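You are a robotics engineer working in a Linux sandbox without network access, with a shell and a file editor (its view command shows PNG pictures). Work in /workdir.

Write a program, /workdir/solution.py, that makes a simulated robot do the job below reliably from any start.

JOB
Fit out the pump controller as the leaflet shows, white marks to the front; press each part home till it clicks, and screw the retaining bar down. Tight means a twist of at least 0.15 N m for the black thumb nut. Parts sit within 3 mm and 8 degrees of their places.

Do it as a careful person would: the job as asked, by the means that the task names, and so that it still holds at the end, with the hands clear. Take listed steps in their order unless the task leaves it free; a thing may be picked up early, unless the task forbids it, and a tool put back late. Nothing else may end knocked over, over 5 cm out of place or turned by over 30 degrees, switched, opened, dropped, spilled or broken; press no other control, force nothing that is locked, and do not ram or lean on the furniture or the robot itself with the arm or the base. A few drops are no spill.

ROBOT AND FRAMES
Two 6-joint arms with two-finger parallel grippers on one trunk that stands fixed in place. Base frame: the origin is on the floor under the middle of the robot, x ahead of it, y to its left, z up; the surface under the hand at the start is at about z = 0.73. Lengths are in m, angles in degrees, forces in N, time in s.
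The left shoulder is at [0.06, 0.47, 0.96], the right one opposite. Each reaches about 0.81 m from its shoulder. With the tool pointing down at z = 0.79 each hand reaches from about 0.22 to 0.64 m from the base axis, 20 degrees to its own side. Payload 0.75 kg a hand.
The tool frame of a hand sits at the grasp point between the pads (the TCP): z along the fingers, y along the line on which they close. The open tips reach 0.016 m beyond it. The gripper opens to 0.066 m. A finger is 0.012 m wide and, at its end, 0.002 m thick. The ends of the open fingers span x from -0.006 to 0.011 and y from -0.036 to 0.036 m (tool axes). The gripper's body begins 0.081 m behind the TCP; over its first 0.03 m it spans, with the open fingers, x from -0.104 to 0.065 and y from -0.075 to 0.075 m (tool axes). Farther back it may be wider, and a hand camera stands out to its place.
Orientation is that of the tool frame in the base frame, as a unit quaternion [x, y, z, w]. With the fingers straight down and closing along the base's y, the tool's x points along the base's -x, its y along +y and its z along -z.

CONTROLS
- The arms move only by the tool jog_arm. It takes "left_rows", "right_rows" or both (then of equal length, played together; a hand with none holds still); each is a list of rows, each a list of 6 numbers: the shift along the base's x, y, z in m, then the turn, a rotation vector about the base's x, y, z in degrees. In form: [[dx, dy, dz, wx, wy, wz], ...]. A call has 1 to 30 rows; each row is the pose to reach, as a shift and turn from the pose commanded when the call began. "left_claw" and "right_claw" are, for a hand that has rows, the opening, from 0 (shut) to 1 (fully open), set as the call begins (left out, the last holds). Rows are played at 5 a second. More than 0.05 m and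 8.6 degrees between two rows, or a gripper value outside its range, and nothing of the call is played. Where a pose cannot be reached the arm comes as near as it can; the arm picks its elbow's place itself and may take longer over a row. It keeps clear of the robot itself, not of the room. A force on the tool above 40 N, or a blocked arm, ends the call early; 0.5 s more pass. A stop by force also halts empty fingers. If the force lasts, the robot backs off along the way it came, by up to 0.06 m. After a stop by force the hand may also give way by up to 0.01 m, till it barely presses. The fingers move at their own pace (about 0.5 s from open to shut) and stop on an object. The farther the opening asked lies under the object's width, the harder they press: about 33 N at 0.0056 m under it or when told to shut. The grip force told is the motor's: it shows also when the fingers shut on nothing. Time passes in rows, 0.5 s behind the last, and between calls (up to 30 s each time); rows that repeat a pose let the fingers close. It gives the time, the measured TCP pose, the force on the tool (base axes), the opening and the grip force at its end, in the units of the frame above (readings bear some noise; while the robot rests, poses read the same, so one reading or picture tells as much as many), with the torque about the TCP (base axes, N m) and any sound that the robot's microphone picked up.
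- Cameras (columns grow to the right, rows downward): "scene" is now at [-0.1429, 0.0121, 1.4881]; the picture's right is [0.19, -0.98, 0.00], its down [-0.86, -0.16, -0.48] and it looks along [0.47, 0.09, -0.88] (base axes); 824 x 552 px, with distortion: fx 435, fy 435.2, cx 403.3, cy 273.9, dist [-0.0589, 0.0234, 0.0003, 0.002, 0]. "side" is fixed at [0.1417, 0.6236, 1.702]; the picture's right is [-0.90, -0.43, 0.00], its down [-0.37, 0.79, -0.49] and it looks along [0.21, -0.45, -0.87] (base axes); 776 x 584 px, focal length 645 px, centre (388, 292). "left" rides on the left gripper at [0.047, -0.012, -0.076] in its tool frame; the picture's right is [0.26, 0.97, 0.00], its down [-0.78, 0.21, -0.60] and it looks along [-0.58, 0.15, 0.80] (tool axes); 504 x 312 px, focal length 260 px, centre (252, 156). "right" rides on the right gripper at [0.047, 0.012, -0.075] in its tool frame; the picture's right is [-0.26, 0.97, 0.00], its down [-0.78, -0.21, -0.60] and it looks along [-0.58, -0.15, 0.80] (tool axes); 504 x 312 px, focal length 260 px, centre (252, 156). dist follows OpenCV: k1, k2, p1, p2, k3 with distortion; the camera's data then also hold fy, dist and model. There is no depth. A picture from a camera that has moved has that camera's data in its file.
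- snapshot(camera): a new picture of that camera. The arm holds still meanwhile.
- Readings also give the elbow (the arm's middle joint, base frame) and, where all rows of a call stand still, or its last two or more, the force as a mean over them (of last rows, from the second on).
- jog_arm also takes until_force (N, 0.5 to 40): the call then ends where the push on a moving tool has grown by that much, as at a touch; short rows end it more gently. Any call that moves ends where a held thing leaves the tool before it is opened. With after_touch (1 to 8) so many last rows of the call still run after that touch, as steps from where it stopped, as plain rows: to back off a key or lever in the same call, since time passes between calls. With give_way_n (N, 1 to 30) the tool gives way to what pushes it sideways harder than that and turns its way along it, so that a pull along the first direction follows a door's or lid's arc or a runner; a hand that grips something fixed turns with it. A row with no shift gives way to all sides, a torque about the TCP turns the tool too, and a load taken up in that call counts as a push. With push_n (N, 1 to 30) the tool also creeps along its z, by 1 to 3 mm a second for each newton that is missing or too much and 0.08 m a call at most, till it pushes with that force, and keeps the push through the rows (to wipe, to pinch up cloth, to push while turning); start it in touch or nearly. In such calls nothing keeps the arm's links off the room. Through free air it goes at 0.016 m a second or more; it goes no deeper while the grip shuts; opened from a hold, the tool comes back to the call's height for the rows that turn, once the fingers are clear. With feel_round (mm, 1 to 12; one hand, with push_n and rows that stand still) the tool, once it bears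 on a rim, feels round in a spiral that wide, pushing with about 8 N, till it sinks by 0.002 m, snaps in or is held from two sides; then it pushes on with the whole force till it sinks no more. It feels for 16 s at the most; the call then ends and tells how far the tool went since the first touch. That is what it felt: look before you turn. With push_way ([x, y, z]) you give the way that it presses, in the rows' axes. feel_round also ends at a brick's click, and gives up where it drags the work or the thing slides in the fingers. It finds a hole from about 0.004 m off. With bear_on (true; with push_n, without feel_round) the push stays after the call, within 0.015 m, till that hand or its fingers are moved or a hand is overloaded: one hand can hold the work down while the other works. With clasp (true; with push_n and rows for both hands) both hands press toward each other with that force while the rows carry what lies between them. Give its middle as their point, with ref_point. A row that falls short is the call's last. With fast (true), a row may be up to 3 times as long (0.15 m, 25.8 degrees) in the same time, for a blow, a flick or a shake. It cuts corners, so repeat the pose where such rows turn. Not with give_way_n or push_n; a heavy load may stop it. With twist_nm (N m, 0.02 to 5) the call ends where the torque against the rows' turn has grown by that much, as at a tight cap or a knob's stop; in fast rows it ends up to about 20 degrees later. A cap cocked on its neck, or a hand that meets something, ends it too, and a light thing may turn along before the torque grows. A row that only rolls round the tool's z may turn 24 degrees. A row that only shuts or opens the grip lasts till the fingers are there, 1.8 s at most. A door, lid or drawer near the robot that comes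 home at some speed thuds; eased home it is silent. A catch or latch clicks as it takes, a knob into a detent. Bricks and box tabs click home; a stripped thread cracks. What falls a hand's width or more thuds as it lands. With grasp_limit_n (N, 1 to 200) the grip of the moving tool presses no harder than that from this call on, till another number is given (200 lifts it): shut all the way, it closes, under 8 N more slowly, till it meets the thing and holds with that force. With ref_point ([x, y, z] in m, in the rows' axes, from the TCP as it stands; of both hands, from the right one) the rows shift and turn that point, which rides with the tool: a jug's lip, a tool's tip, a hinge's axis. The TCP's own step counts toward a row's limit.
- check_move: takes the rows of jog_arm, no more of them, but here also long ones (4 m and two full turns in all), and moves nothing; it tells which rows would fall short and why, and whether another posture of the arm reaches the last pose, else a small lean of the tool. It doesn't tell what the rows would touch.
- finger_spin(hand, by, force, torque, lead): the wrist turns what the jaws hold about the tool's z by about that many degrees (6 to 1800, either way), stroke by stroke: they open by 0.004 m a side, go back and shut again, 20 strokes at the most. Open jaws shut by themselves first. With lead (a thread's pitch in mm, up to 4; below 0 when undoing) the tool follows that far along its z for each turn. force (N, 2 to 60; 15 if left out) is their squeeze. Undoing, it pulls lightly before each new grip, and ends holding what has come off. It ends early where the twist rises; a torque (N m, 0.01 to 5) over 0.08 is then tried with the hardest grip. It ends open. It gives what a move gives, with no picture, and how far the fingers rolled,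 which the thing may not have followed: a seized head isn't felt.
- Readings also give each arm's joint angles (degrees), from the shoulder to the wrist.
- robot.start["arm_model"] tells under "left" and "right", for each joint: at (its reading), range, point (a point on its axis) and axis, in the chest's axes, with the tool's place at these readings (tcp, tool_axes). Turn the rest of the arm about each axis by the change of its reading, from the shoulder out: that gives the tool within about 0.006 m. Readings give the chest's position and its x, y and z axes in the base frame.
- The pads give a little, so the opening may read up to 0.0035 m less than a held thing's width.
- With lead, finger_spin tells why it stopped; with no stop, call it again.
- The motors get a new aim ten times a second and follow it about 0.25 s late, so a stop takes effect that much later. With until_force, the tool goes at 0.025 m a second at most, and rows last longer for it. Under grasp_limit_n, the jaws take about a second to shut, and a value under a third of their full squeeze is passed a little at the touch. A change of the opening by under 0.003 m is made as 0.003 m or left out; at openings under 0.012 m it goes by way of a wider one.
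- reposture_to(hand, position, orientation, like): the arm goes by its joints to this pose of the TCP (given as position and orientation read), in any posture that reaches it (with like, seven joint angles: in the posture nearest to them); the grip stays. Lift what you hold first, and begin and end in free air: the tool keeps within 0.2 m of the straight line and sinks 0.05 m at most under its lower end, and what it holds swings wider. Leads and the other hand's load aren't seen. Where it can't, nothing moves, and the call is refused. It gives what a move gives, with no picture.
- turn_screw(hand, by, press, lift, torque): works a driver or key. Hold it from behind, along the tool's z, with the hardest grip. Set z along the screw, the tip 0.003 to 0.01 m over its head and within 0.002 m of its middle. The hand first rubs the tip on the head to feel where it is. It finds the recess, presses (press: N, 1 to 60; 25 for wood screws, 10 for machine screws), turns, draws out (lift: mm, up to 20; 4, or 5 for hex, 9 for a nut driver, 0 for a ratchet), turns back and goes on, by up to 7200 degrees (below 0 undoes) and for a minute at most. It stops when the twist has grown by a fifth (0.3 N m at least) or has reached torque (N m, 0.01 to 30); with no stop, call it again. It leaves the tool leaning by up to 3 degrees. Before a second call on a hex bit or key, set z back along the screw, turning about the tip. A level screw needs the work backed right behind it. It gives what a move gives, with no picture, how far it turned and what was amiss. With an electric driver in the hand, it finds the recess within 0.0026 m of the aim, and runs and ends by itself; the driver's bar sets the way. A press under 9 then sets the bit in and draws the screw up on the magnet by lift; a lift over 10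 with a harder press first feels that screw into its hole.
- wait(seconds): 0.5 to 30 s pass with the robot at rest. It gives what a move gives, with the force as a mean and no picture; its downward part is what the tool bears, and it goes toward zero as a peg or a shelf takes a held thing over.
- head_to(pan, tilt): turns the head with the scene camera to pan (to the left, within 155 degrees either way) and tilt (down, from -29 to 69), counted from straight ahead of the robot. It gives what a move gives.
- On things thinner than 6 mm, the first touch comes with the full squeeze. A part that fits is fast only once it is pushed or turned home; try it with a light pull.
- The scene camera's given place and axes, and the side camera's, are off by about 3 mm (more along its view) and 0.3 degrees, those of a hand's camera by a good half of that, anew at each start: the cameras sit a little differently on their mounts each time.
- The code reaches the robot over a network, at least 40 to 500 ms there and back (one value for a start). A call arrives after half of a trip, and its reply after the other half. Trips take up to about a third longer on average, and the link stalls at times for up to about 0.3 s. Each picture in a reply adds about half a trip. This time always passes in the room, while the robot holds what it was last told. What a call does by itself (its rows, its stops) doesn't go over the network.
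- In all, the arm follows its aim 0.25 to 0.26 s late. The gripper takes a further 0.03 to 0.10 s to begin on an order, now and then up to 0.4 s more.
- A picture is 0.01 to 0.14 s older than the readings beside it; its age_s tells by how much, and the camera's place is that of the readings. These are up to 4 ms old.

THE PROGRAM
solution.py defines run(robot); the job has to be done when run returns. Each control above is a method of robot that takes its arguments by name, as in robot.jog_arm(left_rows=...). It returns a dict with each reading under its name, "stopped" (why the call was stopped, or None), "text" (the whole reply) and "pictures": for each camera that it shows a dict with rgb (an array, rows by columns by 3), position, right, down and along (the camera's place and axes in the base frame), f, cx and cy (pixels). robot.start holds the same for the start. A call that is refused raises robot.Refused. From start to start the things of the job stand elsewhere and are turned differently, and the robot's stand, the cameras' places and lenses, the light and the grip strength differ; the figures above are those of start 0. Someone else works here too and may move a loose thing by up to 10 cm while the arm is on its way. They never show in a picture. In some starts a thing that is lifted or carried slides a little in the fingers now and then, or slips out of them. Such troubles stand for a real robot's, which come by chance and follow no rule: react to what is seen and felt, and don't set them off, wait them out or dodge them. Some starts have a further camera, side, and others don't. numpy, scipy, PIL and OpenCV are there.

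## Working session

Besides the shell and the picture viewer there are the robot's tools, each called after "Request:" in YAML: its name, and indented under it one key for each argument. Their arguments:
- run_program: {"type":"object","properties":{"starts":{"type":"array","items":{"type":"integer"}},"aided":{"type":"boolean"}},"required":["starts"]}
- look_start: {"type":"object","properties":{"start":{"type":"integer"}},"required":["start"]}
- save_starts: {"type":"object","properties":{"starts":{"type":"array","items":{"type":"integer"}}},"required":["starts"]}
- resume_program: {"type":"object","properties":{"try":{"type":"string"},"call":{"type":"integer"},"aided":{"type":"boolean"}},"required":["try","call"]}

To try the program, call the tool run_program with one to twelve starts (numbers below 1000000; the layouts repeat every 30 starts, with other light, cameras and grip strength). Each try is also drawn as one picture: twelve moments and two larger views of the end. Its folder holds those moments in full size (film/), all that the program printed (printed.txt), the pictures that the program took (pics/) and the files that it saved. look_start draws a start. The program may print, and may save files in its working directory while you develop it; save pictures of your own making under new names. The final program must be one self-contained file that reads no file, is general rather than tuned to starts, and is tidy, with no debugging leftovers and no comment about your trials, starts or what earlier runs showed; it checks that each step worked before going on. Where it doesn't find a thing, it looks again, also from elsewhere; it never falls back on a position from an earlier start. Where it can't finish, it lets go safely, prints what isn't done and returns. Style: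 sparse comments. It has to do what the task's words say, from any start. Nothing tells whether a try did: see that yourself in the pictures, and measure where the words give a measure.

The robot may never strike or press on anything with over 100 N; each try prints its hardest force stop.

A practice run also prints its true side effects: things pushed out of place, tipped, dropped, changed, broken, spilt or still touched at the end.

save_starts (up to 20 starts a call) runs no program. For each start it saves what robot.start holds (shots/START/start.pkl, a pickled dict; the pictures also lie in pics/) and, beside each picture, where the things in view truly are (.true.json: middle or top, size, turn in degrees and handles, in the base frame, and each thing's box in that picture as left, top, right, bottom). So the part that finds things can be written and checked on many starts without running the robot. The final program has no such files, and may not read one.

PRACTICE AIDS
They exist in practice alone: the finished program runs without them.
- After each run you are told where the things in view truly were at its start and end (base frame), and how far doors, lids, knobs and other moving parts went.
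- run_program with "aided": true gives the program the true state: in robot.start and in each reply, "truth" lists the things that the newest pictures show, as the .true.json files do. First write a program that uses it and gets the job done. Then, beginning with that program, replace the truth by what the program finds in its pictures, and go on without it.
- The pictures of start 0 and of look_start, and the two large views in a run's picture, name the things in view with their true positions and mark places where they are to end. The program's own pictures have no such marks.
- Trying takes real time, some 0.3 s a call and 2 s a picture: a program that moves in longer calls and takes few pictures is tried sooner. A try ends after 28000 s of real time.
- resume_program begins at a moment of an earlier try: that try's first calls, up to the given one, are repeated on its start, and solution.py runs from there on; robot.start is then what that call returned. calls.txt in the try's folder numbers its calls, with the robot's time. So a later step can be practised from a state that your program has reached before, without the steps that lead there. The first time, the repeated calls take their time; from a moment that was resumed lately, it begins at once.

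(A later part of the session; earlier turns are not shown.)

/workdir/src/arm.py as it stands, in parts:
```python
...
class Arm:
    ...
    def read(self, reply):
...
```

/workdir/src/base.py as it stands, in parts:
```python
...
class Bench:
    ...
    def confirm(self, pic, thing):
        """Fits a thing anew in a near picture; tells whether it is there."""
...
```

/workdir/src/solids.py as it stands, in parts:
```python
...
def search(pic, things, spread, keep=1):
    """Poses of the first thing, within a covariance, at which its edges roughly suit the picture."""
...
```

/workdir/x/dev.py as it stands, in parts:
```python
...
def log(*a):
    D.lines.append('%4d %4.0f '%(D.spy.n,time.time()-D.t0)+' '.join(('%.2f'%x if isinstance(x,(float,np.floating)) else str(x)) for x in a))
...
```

```bash
cd /workdir; cat > lg.py <<'E'
import sys,re
# lg.py run from to [skip regex]
L=open(f'/workdir/runs/{sys.argv[1]}/log.txt').read().split('\n')
a,b=int(sys.argv[2]),int(sys.argv[3]); skip=sys.argv[4] if len(sys.argv)>4 else r'study p\d+ firm.*moved 0\.|confirm.*True'
for l in L:
    m=re.match(r'\s*(\d+)\s+(\d+) (.*)',l)
    if m and a<=int(m[1])<=b and not (skip and re.search(skip,l)):
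        s=re.sub(r'\s+',' ',m[3]).replace('[ ','[').replace(' ]',']').replace('. ',' ').replace("the right tool went since the first touch",'went').replace("the left tool went since the first touch",'went').replace('; the commanded pose is now the measured one','')
        print(m[1],s[:170])
E
python lg.py 021_start0 0 2000 'study|confirm|bear|look p|lined|picked' | head -120
```

```text
5 set up [-0.39 -0.1 -0.74] []
21 ## point surveyed
21 plan green plug 1200 14.10 R w31 c0.6 32>60(107,-369 up) R w31 c0.0 5>5(seat)
29 plan green plug 1200 8.51 R w31 c0.0 -1>58(22,-343 up) R w31 c0.0 5>5(seat)
36 plan green plug 0 1.46 R w31 c0.0 3>5(seat)
45 plan green plug 0 0.92 R w31 c0.0 -1>4(seat)
47 ## point over green plug
63  feel [0.9 0.1 6 2.1 -1 -1.] [4.8 8.7 4.] ['went: [-0.0003, -0.0009, -0.0012]']
65  entered False [0.1 -0.2 6 0.6 -0.8 0.1]
81  feel [1.1 0.2 5.5 0.5 -0.2 -0.6] [-3.2 -9.7 12.1] ['went: [-0.0001, 0.0004, -0.0022]']
83  entered False [-0 -0.5 5.8 -0.2 -0.4 -0.2]
99  feel [-0.2 -2.1 6 1.5 -0.4 -0.3] [-4.6 -7.7 10.7] ['went: [-0.0009, -0.0034, -0.0034]']
101  entered False [-1.3 -3.1 6 -0.3 0.4 -0.8]
105  rise p31 green plug None 0.20 [0 -0.3 3.7 0.4 -0.4 -0.1]
105 plan green plug 0 1.63 R w31 c0.0 22>5(seat)
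113 plan green plug 0 0.70 R w31 c0.0 -1>6(seat)
115 ## point over green plug
131  feel [-0.7 -1.4 8.7 -0.2 0.1 -1.7] [0.6 -6 8.8] ['went: [-0.0001, -0.0006, -0.0003]']
133  entered False [-3.3 -1.9 9.6 -0.7 2.6 1.8]
149  feel [-0.6 -1.9 9.7 -0 0.3 -0.7] [-1 -1.8 8.8] ['went: [-0.0001, -0.0005, 0.0]']
151  entered False [-1.6 -2.2 9.5 -0.1 0.1 0.1]
167  feel [0.1 -0.9 6.7 0.9 -1.7 -0.3] [1.3 -7.2 10.1] ['went: [-0.0011, -0.002, -0.0023]']
169  entered False [0.3 -1.8 7.2 -0 -4.6 1.1]
170 plan green plug 0 0.83 R w31 c0.0 -1>7(seat)
172 plan green plug 0 1.50 R w31 c0.0 -1>12(seat)
174 ## point over green plug
189  feel [-0.8 -0.4 5.8 1 -1.9 -0.8] [5.5 -4.2 10.2] ['went: [-0.0017, -0.0008, -0.0013]']
191  entered False [-1.2 -0.3 5.6 0.8 -4.6 0.2]
207  feel [-2.5 -2.2 8 -1.3 1 0.1] [-7.2 -13.4 12.1] ['went: [-0.0007, -0.0008, -0.0002]']
209  entered False [-3.7 -2.8 8.4 -0.3 0.5 1.1]
223  feel [0.1 0.4 5.2 1.1 -0.5 -0.4] [-5.2 -7.1 5.6] ['went: [-0.0002, -0.0007, -0.0016]']
225  entered False [-0.8 -0.3 5.4 0.3 -0.9 -0.1]
229  rise p67 green plug None 0.14 [-0.1 -0.5 3.5 0.7 0 -0.]
229 plan green plug 0 2.49 L w31 c0.6 5>5(seat)
236 plan green plug 0 1.95 R w31 c0.0 28>5(seat)
244 plan green plug 0 2.42 R w31 c0.0 -1>5(seat)
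246 ## point over green plug
262  feel [-0.3 -1.6 6.3 -1.7 2.7 1.8] [-3.8 12.8 8.3] ['went: [0.0011, 0.0007, -0.0012]']
264  entered False [-0.2 -1.3 5.7 0.7 1.2 -0.5]
280  feel [0.1 -1.9 5.8 -0.7 0.4 -0.9] [-0.7 -5.8 13.2] ['went: [-0.0001, 0.0, -0.0011]']
282  entered False [-0.7 -1.8 5.7 -0.1 -0.1 -0.8]
296  feel [0.8 3.8 8.6 1.7 -0.3 0.6] [-8.2 -8.5 12.5] ['went: [-0.0003, -0.0015, -0.0002]']
298  entered False [-0.8 2.1 8.8 0.3 0.5 -0.9]
299 plan green plug 0 0.90 R w31 c0.0 -1>5(seat)
301 ## point over green plug
319  entered True [-1.6 -3.5 4.7 -0.3 0.2 -0.1]
329  rise p96 green plug None 0.33 [-0.5 -0.2 4.4 0.1 -0.4 0.]
329 ## point done green plug
329 plan grey plug 1500 19.76 R w31 c0.6 4>5(-6,-369 ly) R w31 c0.6 35>55(18,-338 up) R w31 c0.0 0>0(seat)
331 plan grey plug 1500 19.71 R w31 c0.6 1>0(-74,-292 ly) R w31 c0.6 35>55(9,-325 up) R w31 c0.0 0>0(seat)
339 plan grey plug 1500 17.40 R w31 c0.0 -1>0(-86,-267 ly) R w31 c0.6 35>55(9,-325 up) R w31 c0.0 0>0(seat)
348 plan grey plug 1200 12.19 R w31 c2.5 38>50(9,-325 up) R w31 c0.0 0>0(seat)
356 plan grey plug 1200 8.36 R w31 c0.0 -1>60(109,-360 up) R w31 c0.0 0>0(seat)
363 plan grey plug 0 1.21 R w31 c0.0 0>0(seat)
371 plan grey plug 0 0.60 R w31 c0.0 -1>0(seat)
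373 ## point over grey plug
387  feel [1 -0 3.8 0.5 -0 0.1] [6.3 8.7 7.8] ['went: [0.0, -0.0003, -0.002]']
389  entered True [0 -0.7 4.1 0.2 -0.2 -0.6]
398  rise p115 grey plug 0.13 0.65 [-0.1 -0.3 0.1 0.2 0.1 -0.1]
398 ## point done grey plug
398 plan rear relay 1200 10.10 R w28 c0.6 40>50(-71,-314 up) R w28 c0.0 5>5(seat)
406 plan rear relay 1200 7.63 R w28 c0.0 -1>50(0,-389 up) R w28 c0.0 5>5(seat)
414 plan rear relay 0 1.24 R w28 c0.0 5>5(seat)
423 plan rear relay 0 0.83 R w28 c0.0 -1>5(seat)
425 ## point over rear relay
441  feel [-0.3 -0.7 4.1 0.6 -1.3 -1.1] [10.5 8.9 7.2] ['went: [-0.0007, -0.0023, -0.0042]']
443  entered True [-0.8 -0.8 4.4 -0.3 -1.4 -1.1]
453  rise p129 rear relay 0.56 0.69 [-0.7 -0.4 0.6 0.6 -0.8 -0.]
453 ## point done rear relay
453 plan front relay 1500 23.22 R w43 c6.6 0>0(-59,-331 ly) R w28 c0.6 40>50(19,-339 up) R w28 c0.0 0>0(seat)
460 plan front relay 1500 15.62 R w43 c0.0 -1>0(20,-321 ly) R w28 c0.6 45>45(-48,-276 up) R w28 c0.0 0>0(seat)
469 plan front relay 1200 9.95 R w28 c0.6 50>40(-52,-265 up) R w28 c0.0 0>0(seat)
479 plan front relay 1200 7.04 R w28 c0.0 -1>41(-63,-267 up) R w28 c0.0 0>0(seat)
481 plan front relay 1200 6.91 R w28 c0.0 -1>37(-37,-280 up) R w28 c0.0 0>0(seat)
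488 plan front relay 0 1.00 R w28 c0.0 0>0(seat)
495 plan front relay 0 0.59 R w28 c0.0 -1>0(seat)
498 ## point over front relay
514  feel [0.8 -0.3 4.4 -0.5 -0.2 -0.2] [-2.3 -5.1 9.3] ['went: [-0.0001, 0.0006, -0.0019]']
516  entered True [-0.3 -0.6 4.7 -0.2 -0.1 0.5]
526  rise p148 front relay 0.08 0.75 [-0.2 -0.6 0.1 1.8 -0 0.]
526 ## point done front relay
526 plan supply module 0 6.15 R w58 c1.0 60>30(seat)
528 plan supply module 0 6.47 R w58 c1.0 60>30(seat)
534 plan supply module 0 6.17 R w58 c1.0 60>30(seat)
536 plan supply module 0 6.52 R w58 c1.0 60>30(seat)
542 plan supply module 0 6.18 R w58 c1.0 60>30(seat)
551 plan supply module 0 3.94 R w58 c0.0 -1>41(seat)
554 plan supply module 0 2.30 R w58 c0.0 -1>29(seat)
556 ## point over supply module
572  entered True [-1 -1.3 1.2 -0.2 -0.2 -0.1]
580  rise p167 supply module -0.64 0.62 [-0.3 0.3 -0.6 -0.1 -0.6 0.]
580 ## point done supply module
583 plan red card 0 0.51 L w14 c0.0 0>0(seat)
590 plan red card 0 0.21 L w14 c0.0 -1>1(seat)
592 ## point over red card
608  entered True [-3.2 1.2 52.4 0.4 0.6 -0.3]
623 plan red card 0 1.61 L w14 c0.0 -1>25(seat)
625 plan red card 0 1.59 L w14 c0.0 -1>25(seat)
627 ## point over red card
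641  entered True [-2.2 1.3 52.9 0.3 0.3 0.3]
658 plan red card 0 4.13 L w14 c0.0 -1>42(seat)
660 plan red card 0 5.15 L w14 c0.0 -1>48(seat)
662 ## point over red card
667  entered True [-3 1.3 54.5 0.3 0.9 0.4]
674 plan red card 0 6.52 L w14 c0.0 -1>55(seat)
676 ## point over red card
686  entered True [-4.2 1.2 53 0.1 1.2 0.3]
703 plan red card 1200 7.51 L w14 c0.0 -1>58(seat)
705 Traceback (most recent call last):
```

```bash
cd /workdir && python lg.py 021_start0 45 105 'xx' | cut -c1-130; python lg.py 021_start0 583 623 'xx'| cut -c1-130
```

```text
45  study p14 firm 0.68 7.00 0.71 moved 1.49 loose-firm [0.3 -0.1 0.1 -0.6 -1.3 0.3] gap 29.8
45 picked True 29.80 32.60
45 plan green plug 0 0.92 R w31 c0.0 -1>4(seat)
47  study p15 firm 0.76 4.20 0.77 moved 1.31 loose-firm [-0.3 0.1 -0.7 -0.1 0 -0.1] gap 29.8
47 ## point over green plug
49  study p16 firm 0.73 0.28 0.74 moved 0.27 loose-firm [-0.1 -0.1 -0.1 -0.4 0.2 0.] gap 29.8
52  study p17 firm 0.73 0.13 0.74 moved 0.18 loose-firm [-0 0 -0.3 -0 -0.4 0.1] gap 29.8
55  study p18 firm 0.77 0.11 0.77 moved 0.13 loose-firm [0 -0.1 -0.1 -0.3 -0.3 0.1] gap 29.8
58  study p19 firm 0.76 0.13 0.78 moved 0.09 loose-firm [0.1 -0 -0.1 -0.1 -0.5 0.1] gap 29.8
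60  lined [-0.6 0.2 10.7 -0.3 0.1 0.2]
62  bear 8 [1 0.6 6.9 0.3 -0.2 -0.3] [-1.1 -2.3 8.6] 
63  feel [0.9 0.1 6 2.1 -1 -1.] [4.8 8.7 4.] ['went: [-0.0003, -0.0009, -0.0012]']
64  bear 8 [0.9 0.5 6.1 0.6 -0.4 0.1] [-4.1 -8.4 7.9] 
65  study p20 firm 0.75 0.13 0.76 moved 0.14 loose-firm [0.1 -0.1 0.1 -0.2 -0.4 0.1] gap 29.8
65  entered False [0.1 -0.2 6 0.6 -0.8 0.1]
67  study p21 firm 0.72 0.08 0.73 moved 0.14 loose-firm [0.1 -0.1 0.1 -0.2 -0.3 0.1] gap 29.8
70  study p22 firm 0.79 0.05 0.79 moved 0.10 loose-firm [-0 0 -0.1 0.1 -0.2 -0.] gap 29.8
73  study p23 firm 0.77 0.05 0.77 moved 0.10 loose-firm [-0 0 -0.1 0.1 -0.2 -0.] gap 29.8
76  study p24 firm 0.78 0.01 0.78 moved 0.05 loose-firm [0 0 0 0.1 0 -0.] gap 29.8
78  lined [1.3 0.1 13 -0.2 -0.1 0.]
80  bear 8 [1.1 -0.1 7.5 0.4 -0.2 -0.3] [4.1 6.7 7.8] 
81  feel [1.1 0.2 5.5 0.5 -0.2 -0.6] [-3.2 -9.7 12.1] ['went: [-0.0001, 0.0004, -0.0022]']
82  bear 8 [0.9 0.1 5.6 0 -0 -0.2] [0.3 1 5.9] 
83  study p25 firm 0.74 0.16 0.75 moved 0.19 loose-firm [0.1 -0.1 0.1 -0.3 -0.3 0.2] gap 29.8
83  entered False [-0 -0.5 5.8 -0.2 -0.4 -0.2]
85  look p26 False 0.44 1644 34.87
85  study p26 firm 0.74 0.05 0.74 moved 0.09 loose-firm [0 -0 -0 -0 -0.3 0.1] gap 29.8
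88  look p27 False 0.43 1668 36.35
88  study p27 firm 0.73 0.01 0.73 moved 0.04 loose-firm [0 -0 0 -0.1 -0 0.] gap 29.8
91  look p28 False 0.44 1692 32.97
91  study p28 firm 0.73 0.02 0.73 moved 0.08 loose-firm [0 -0 0.1 -0.2 -0 0.1] gap 29.8
94  look p29 False 0.53 2046 34.25
94  study p29 firm 0.76 0.06 0.77 moved 0.08 loose-firm [0.1 -0.1 0 -0.3 -0.3 0.1] gap 29.8
96  lined [0.3 -0 10.4 0 -0 -0.]
98  bear 8 [0.6 0.4 9 -0.1 0 -0.1] [-5.6 -12.1 4.4] 
99  feel [-0.2 -2.1 6 1.5 -0.4 -0.3] [-4.6 -7.7 10.7] ['went: [-0.0009, -0.0034, -0.0034]']
100  bear 8 [-0.1 -2.6 5.6 -0.3 0.5 -0.9] [0 -2.8 9.3] 
101  look p30 False 0.42 1671 46.88
101  study p30 firm 0.72 0.02 0.73 moved 0.06 loose-firm [0 -0 0 -0.2 -0 0.1] gap 29.8
101  entered False [-1.3 -3.1 6 -0.3 0.4 -0.8]
105  look p31 True 0.51 1788 16.89
105  rise p31 green plug None 0.20 [0 -0.3 3.7 0.4 -0.4 -0.1]
105  confirm p31 green plug True 0.54 0.88 0.92 [-54.1 -80 51.7] up [-0.03 0.37 0.93]
105 plan green plug 0 1.63 R w31 c0.0 22>5(seat)
583  confirm p168 red card True 0.68 0.34 0.77 [24.7 262.1 58.3] up [0 -0 1.]
583 plan red card 0 0.51 L w14 c0.0 0>0(seat)
585  look p169 True 0.49 1443 24.75
585  confirm p169 red card True 0.60 0.56 0.81 [26.4 262.5 58.2] up [0 0 1.]
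590  study p170 LOOSE 0.57 9.35 0.74 moved 5.69 loose-firm [-0 0.8 -3.5 0 0.6 -0.2] gap 12.9
590 picked True 12.90 32.90
590 plan red card 0 0.21 L w14 c0.0 -1>1(seat)
592  study p171 firm 0.70 0.17 0.70 moved 0.48 loose-firm [-0 0.4 -0 0.2 0 0.] gap 12.9
592 ## point over red card
594  study p172 firm 0.70 0.63 0.72 moved 0.81 loose-firm [0 0.4 0.5 0.3 -0.1 -0.] gap 12.9
597  study p173 firm 0.72 0.11 0.73 moved 0.24 loose-firm [0.1 -0.2 -0.1 -0.1 -0 0.] gap 12.9
600  study p174 firm 0.73 0.43 0.73 moved 0.66 loose-firm [-0.1 0.2 0.2 0.2 0 0.] gap 12.9
603  study p175 firm 0.72 0.35 0.72 moved 0.62 loose-firm [-0 -0.3 -0.2 -0.2 0 -0.] gap 12.9
605  lined [-0.1 0.6 71.4 0.1 -0.1 0.2]
607  bear 8 [-2.7 0.8 52.5 0.5 0.5 -0.4] [0.5 -0.5 2.] 
608  study p176 firm 0.76 0.18 0.76 moved 0.34 loose-firm [0 -0.2 -0.1 -0.1 -0 0.] gap 12.9
608  entered True [-3.2 1.2 52.4 0.4 0.6 -0.3]
609  bear 12 [-4.8 2 48.2 0.3 0.8 0.4] [7.1 -4.4 12.6] 
610  bear 12 [-1.9 1.8 47.3 -0.2 -0.1 0.4] [4 -1.5 6.3] 
611  bear 18 [0.7 3.7 45.6 -0.4 -0.1 0.8] [1.1 1.2 14.5] 
612  bear 18 [2.2 4.9 44.4 -0.1 -0.1 1.3] [1.5 0.4 13.7] 
613  bear 18 [2.1 5.4 44 -0.3 0.2 1.6] [2.5 0.1 15.3] 
614  bear 24 [4.1 8 41.8 -0.4 0.6 2.7] [5.6 0.1 19.7] 
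615  bear 24 [8.7 9.8 38.6 -0.1 0 2.9] [6.6 -1.5 19.6] 
616  bear 24 [11.4 13.4 34.7 -0.2 0.6 3.9] [5.1 -0.7 17.] 
617  bear 24 [14.9 13.9 31.6 -0.4 0.4 4.3] [12.4 -5.7 17.4] 
618  bear 24 [18.6 11.9 27.5 -0.8 -0 3.9] [10.5 -6 15.3] 
619  bear 24 [22.5 12.3 23.3 -0.6 -0 4.] [6.5 -2.6 16.1] 
620  bear 24 [22 12.9 23 -0.3 0.3 4.] [-2.6 1.9 20.2] 
621  bear 0 [21.9 11.3 22.9 -0.2 0.3 3.2] [1.8 -1.5 3.4] 
622  study p177 LOOSE 0.18 0.31 0.77 moved 45.10 loose-firm [-39 -5.3 -0 -3.5 24.6 3.8] gap 13.9
623 plan red card 0 1.61 L w14 c0.0 -1>25(seat)
```

```bash
cd /workdir && python lg.py 021_start4 0 2000 'study|confirm|bear|look p|picked|plan' | head -70;  python lg.py 021_start14 0 2000 'study|confirm|bear|look p|picked|plan' | head -60
```

```text
5 set up [-0.39 -0.1 -0.74] []
23 ## point surveyed
63 ## point over green plug
74  lined [1 0.3 11.1 -0 0 -0.]
77  feel [-0.5 0.1 4.9 0.3 -0.1 0.1] [5.7 10.8 6.9] ['went: [0.0, -0.0005, -0.0026]']
79  entered True [0.3 0 5.1 0 0.2 -0.9]
87  rise p27 green plug 1.20 0.72 [0.1 -0.1 1.2 -0.2 0.2 -0.1]
87 ## point done green plug
136 ## point over grey plug
148  lined [-0.4 -0.3 10.3 -0.2 0.1 0.2]
151  feel [-0.6 0.4 5.6 -0.6 0.5 -0.9] [-6.4 -16.4 14.6] ['went: [0.0003, -0.0001, -0.0022]']
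153  entered False [0.3 -0 5.8 -0.3 -0.2 -0.8]
163  lined [0.2 -0.2 12.1 -0 0 -0.1]
166  feel [-1.3 -0.4 5.1 0.2 0 -0.9] [5.7 6.5 9.7] ['went: [-0.0001, -0.0005, -0.0029]']
168  entered True [0 -0.4 5.1 0.1 -0.1 0.1]
177  rise p55 grey plug 2.87 0.61 [-0.3 -0.3 2.9 0.2 -0 -0.1]
186 POKED 1
187  rise p57 grey plug 0.68 0.52 [-0.2 -0.3 0.7 0.2 -0.3 -0.2]
187 ## point done grey plug
210 ## point over rear relay
223  lined [0.1 0.6 11.7 0.1 -0.1 0.1]
226  feel [-0.7 -0.1 3.9 -0.1 -0.3 -1.3] [-7.3 -10.9 10.3] ['went: [-0.0001, -0.0002, -0.0024]']
228  entered True [0 -0 4 -0.2 -0.3 -0.8]
237  rise p71 rear relay 0.58 0.71 [0.2 0.1 0.6 0 0.7 0.3]
237 ## point done rear relay
277 ## point over front relay
286  lined [0.2 -0.3 10.8 0.1 -0 -0.]
289  feel [0.4 0.3 5 -0.9 0.4 -0.8] [-5.4 -9.8 10.9] ['went: [0.0004, 0.0003, -0.0024]']
291  entered False [0.2 0.1 5.3 -0.6 2.8 0.3]
304  lined [-2.7 -0.8 6.7 -0.4 0.3 0.2]
307  feel [-2.3 -0.8 4.6 -2.4 3.1 -0.7] [-14.7 -14.4 14.7] ['went: [0.0019, 0.0015, -0.0008]']
309  entered True [-1.1 -0.7 4.7 -0.1 0.8 -1.]
318  rise p94 front relay 1.65 0.59 [-0.6 -0.5 1.7 0.8 -0.6 -0.2]
318 ## point done front relay
331 ## point over supply module
342  lined [0 0 11.1 -0 0.2 0.1]
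345  entered True [-0.4 0.1 1.1 0.1 -0.3 0.2]
354  rise p104 supply module -0.27 0.59 [-0.1 0.1 -0.3 -0.2 -0.4 0.]
354 ## point done supply module
371 ## point over red card
378  lined [-0.1 -0.1 70.2 0 -0.1 0.2]
381  entered True [-3.6 -0 53.2 0.2 0.8 -0.4]
399 ## point over red card
401  lined [-0.2 -0.2 70.5 -0 -0.1 -0.1]
404  entered True [-3.5 1.3 51.9 0.2 0.8 0.1]
412 ## point over red card
425  lined [0.9 -0.8 72 -0.2 -0.1 0.2]
428  entered True [-1.7 -0.7 54.2 -0.1 0.5 0.5]
448 ## point over red card
461  lined [-0.3 0.5 70.8 0 0 0.1]
464  entered True [-4.2 3.4 51.3 0.4 1.2 0.6]
481 Traceback (most recent call last):
5 set up [-0.39 -0.2 -0.74] []
26 ## point surveyed
57 ## point over green plug
69  lined [-0.4 -0.1 11.7 0.1 0.2 -0.]
72  feel [-0.3 -0.3 3.9 0.1 -0.1 1.4] [7.2 -4.8 9.6] ['went: [0.0, -0.0002, -0.002]']
74  entered True [-0.3 0.1 3.6 0 -0.5 -0.6]
83  rise p27 green plug 0.17 0.61 [-0.3 0.4 0.2 -0.4 -0.4 -0.]
83 ## point done green plug
121 ## point over grey plug
134  lined [1 -0.2 12.3 -0 -0.2 0.]
137  feel [0 -0.4 6.8 1.5 0.8 1.] [-0.9 8.6 12.7] ['went: [0.0003, -0.0001, -0.0009]']
139  entered False [0.2 -0.5 6.1 0 -0.1 0.]
144  lined [-0.1 -0.1 11.5 -0.1 -0 0.2]
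147  feel [-0 0.1 4.5 1.4 1 0.8] [-1.7 7.7 9.4] ['went: [0.0002, -0.0002, -0.0016]']
149  entered True [-0.1 0.1 4.3 0.4 0.2 0.7]
159  rise p50 grey plug -0.11 0.70 [0 0.2 -0.1 -0.3 -0.2 0.]
159 ## point done grey plug
184 ## point over rear relay
192  lined [-0.2 -0.5 11.2 -0.1 -0.1 -0.2]
195  feel [-0 0.1 3.7 1.2 0.9 -0.1] [-8.5 9.9 10.3] ['went: [0.0003, -0.0001, -0.0022]']
197  entered True [-0 0.1 3.6 0.3 0.1 0.2]
206  rise p63 rear relay 0.26 0.68 [-0.1 -0.1 0.3 -0.3 -0.7 0.1]
206 ## point done rear relay
230 ## point over front relay
241  lined [0 0.3 11.5 0.1 -0.1 0.1]
244  feel [-0.7 -0.2 4.8 -0.4 -0.2 -0.4] [12.7 -15.4 7.2] ['went: [-0.0003, 0.0002, -0.0023]']
246  entered True [-0.2 0.5 4.9 0 -0.2 0.3]
256  rise p77 front relay 0.42 0.74 [-0.2 0.2 0.4 -0.4 -0.4 0.1]
256 ## point done front relay
280 ## point over supply module
293  lined [-0.5 -0.3 10.5 -0 0.1 -0.1]
296  entered True [-0.5 0 0.4 -0.1 0.2 -0.2]
306  rise p91 supply module -0.86 0.51 [-0.2 0.3 -0.9 -0.2 -0.3 0.3]
306 ## point done supply module
400 Traceback (most recent call last):
```

```bash
cd /workdir && python lg.py 021_start4 355 400 'xx'| cut -c1-130; python pv.py 2 2 0 021_start4 108 110-112
```

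```text
361  confirm p107 red card True 0.69 0.37 0.78 [24.5 261.5 58.1] up [-0 0 1.]
361 plan red card 0 0.48 L w14 c0.0 0>0(seat)
363  confirm p108 red card True 0.70 0.56 0.90 [24.1 261.8 57.9] up [0 0.01 1.]
369  study p109 firm 0.72 5.40 0.73 moved 2.07 loose-firm [0.5 1.2 -0.4 0.6 -0.2 -0.1] gap 13.0
369 picked True 13.00 33.10
369 plan red card 0 0.20 L w14 c0.0 -1>1(seat)
371  study p110 firm 0.70 1.44 0.71 moved 1.41 loose-firm [0.2 0.7 -0.2 0.4 -0.1 0.] gap 13.0
371 ## point over red card
373  study p111 firm 0.74 0.17 0.75 moved 0.51 loose-firm [0.1 0.2 -0 0.1 -0.1 -0.] gap 13.0
376  study p112 firm 0.72 0.08 0.72 moved 0.37 loose-firm [-0.1 0.2 0 0.1 0 0.] gap 13.0
378  study p113 firm 0.74 0.17 0.74 moved 0.48 loose-firm [-0 0.1 0.1 0.1 -0 0.] gap 13.0
378  lined [-0.1 -0.1 70.2 0 -0.1 0.2]
380  bear 8 [-3.1 0.5 53.6 0.3 0.7 -0.5] [-0.4 -0.1 3.] 
381  study p114 firm 0.74 0.05 0.74 moved 0.17 loose-firm [0 -0.1 -0.1 -0.1 -0 0.] gap 13.0
381  entered True [-3.6 -0 53.2 0.2 0.8 -0.4]
382  bear 12 [-2 2.6 49.9 0.1 0.5 -0.4] [7.4 -3.2 10.9] 
383  bear 12 [1.5 4.1 48.7 0.2 -0.3 0.6] [4.9 -2.4 9.7] 
384  bear 12 [2.5 3.9 48 -0.1 -0.4 0.7] [3.2 -0.9 9.7] 
385  bear 18 [5.1 6.1 45.4 -0.2 -0 0.8] [1.3 1.5 12.1] 
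386  bear 18 [7.1 8.5 43.5 -0 0.1 1.6] [3.8 -1.6 14.] 
387  bear 18 [8.3 9.2 42.3 -0 0.1 1.8] [5.6 -1.8 15.6] 
388  bear 18 [11 9.9 39.7 -0.4 0.3 2.5] [7.8 -3.2 12.8] 
389  bear 18 [14.8 10.3 36.7 -0.3 -0.2 2.1] [4.1 -1 12.7] 
390  bear 18 [16.7 11.5 33.8 -0.3 0.2 2.8] [5.5 -1.5 12.5] 
391  bear 18 [18.9 12.9 30.8 -0.2 0.3 3.1] [4.8 -1.5 12.5] 
392  bear 18 [21.7 13 27.4 -0.3 0.1 3.3] [7.1 -4.4 14.5] 
393  bear 18 [21.8 12.8 27.2 -0.3 0.3 3.3] [-3.7 2.2 15.2] 
394  bear 24 [21.8 12.7 27.1 -0.4 0.3 3.2] [4.1 -2.2 23.3] 
395  bear 0 [21.8 10.6 27.5 -0.5 0.1 1.9] [2.3 -1.7 1.9] 
396  study p115 LOOSE 0.19 1.99 0.75 moved 41.27 loose-firm [-35.7 -6.8 -0.6 -4.3 23 2.9] gap 13.4
397 plan red card 0 1.37 L w14 c0.0 -1>23(seat)
399  study p116 firm 0.70 4.05 0.70 moved 1.75 loose-firm [0.3 0.1 -0.1 0.1 -0.1 -0.1] gap 13.2
399 ## point over red card
```

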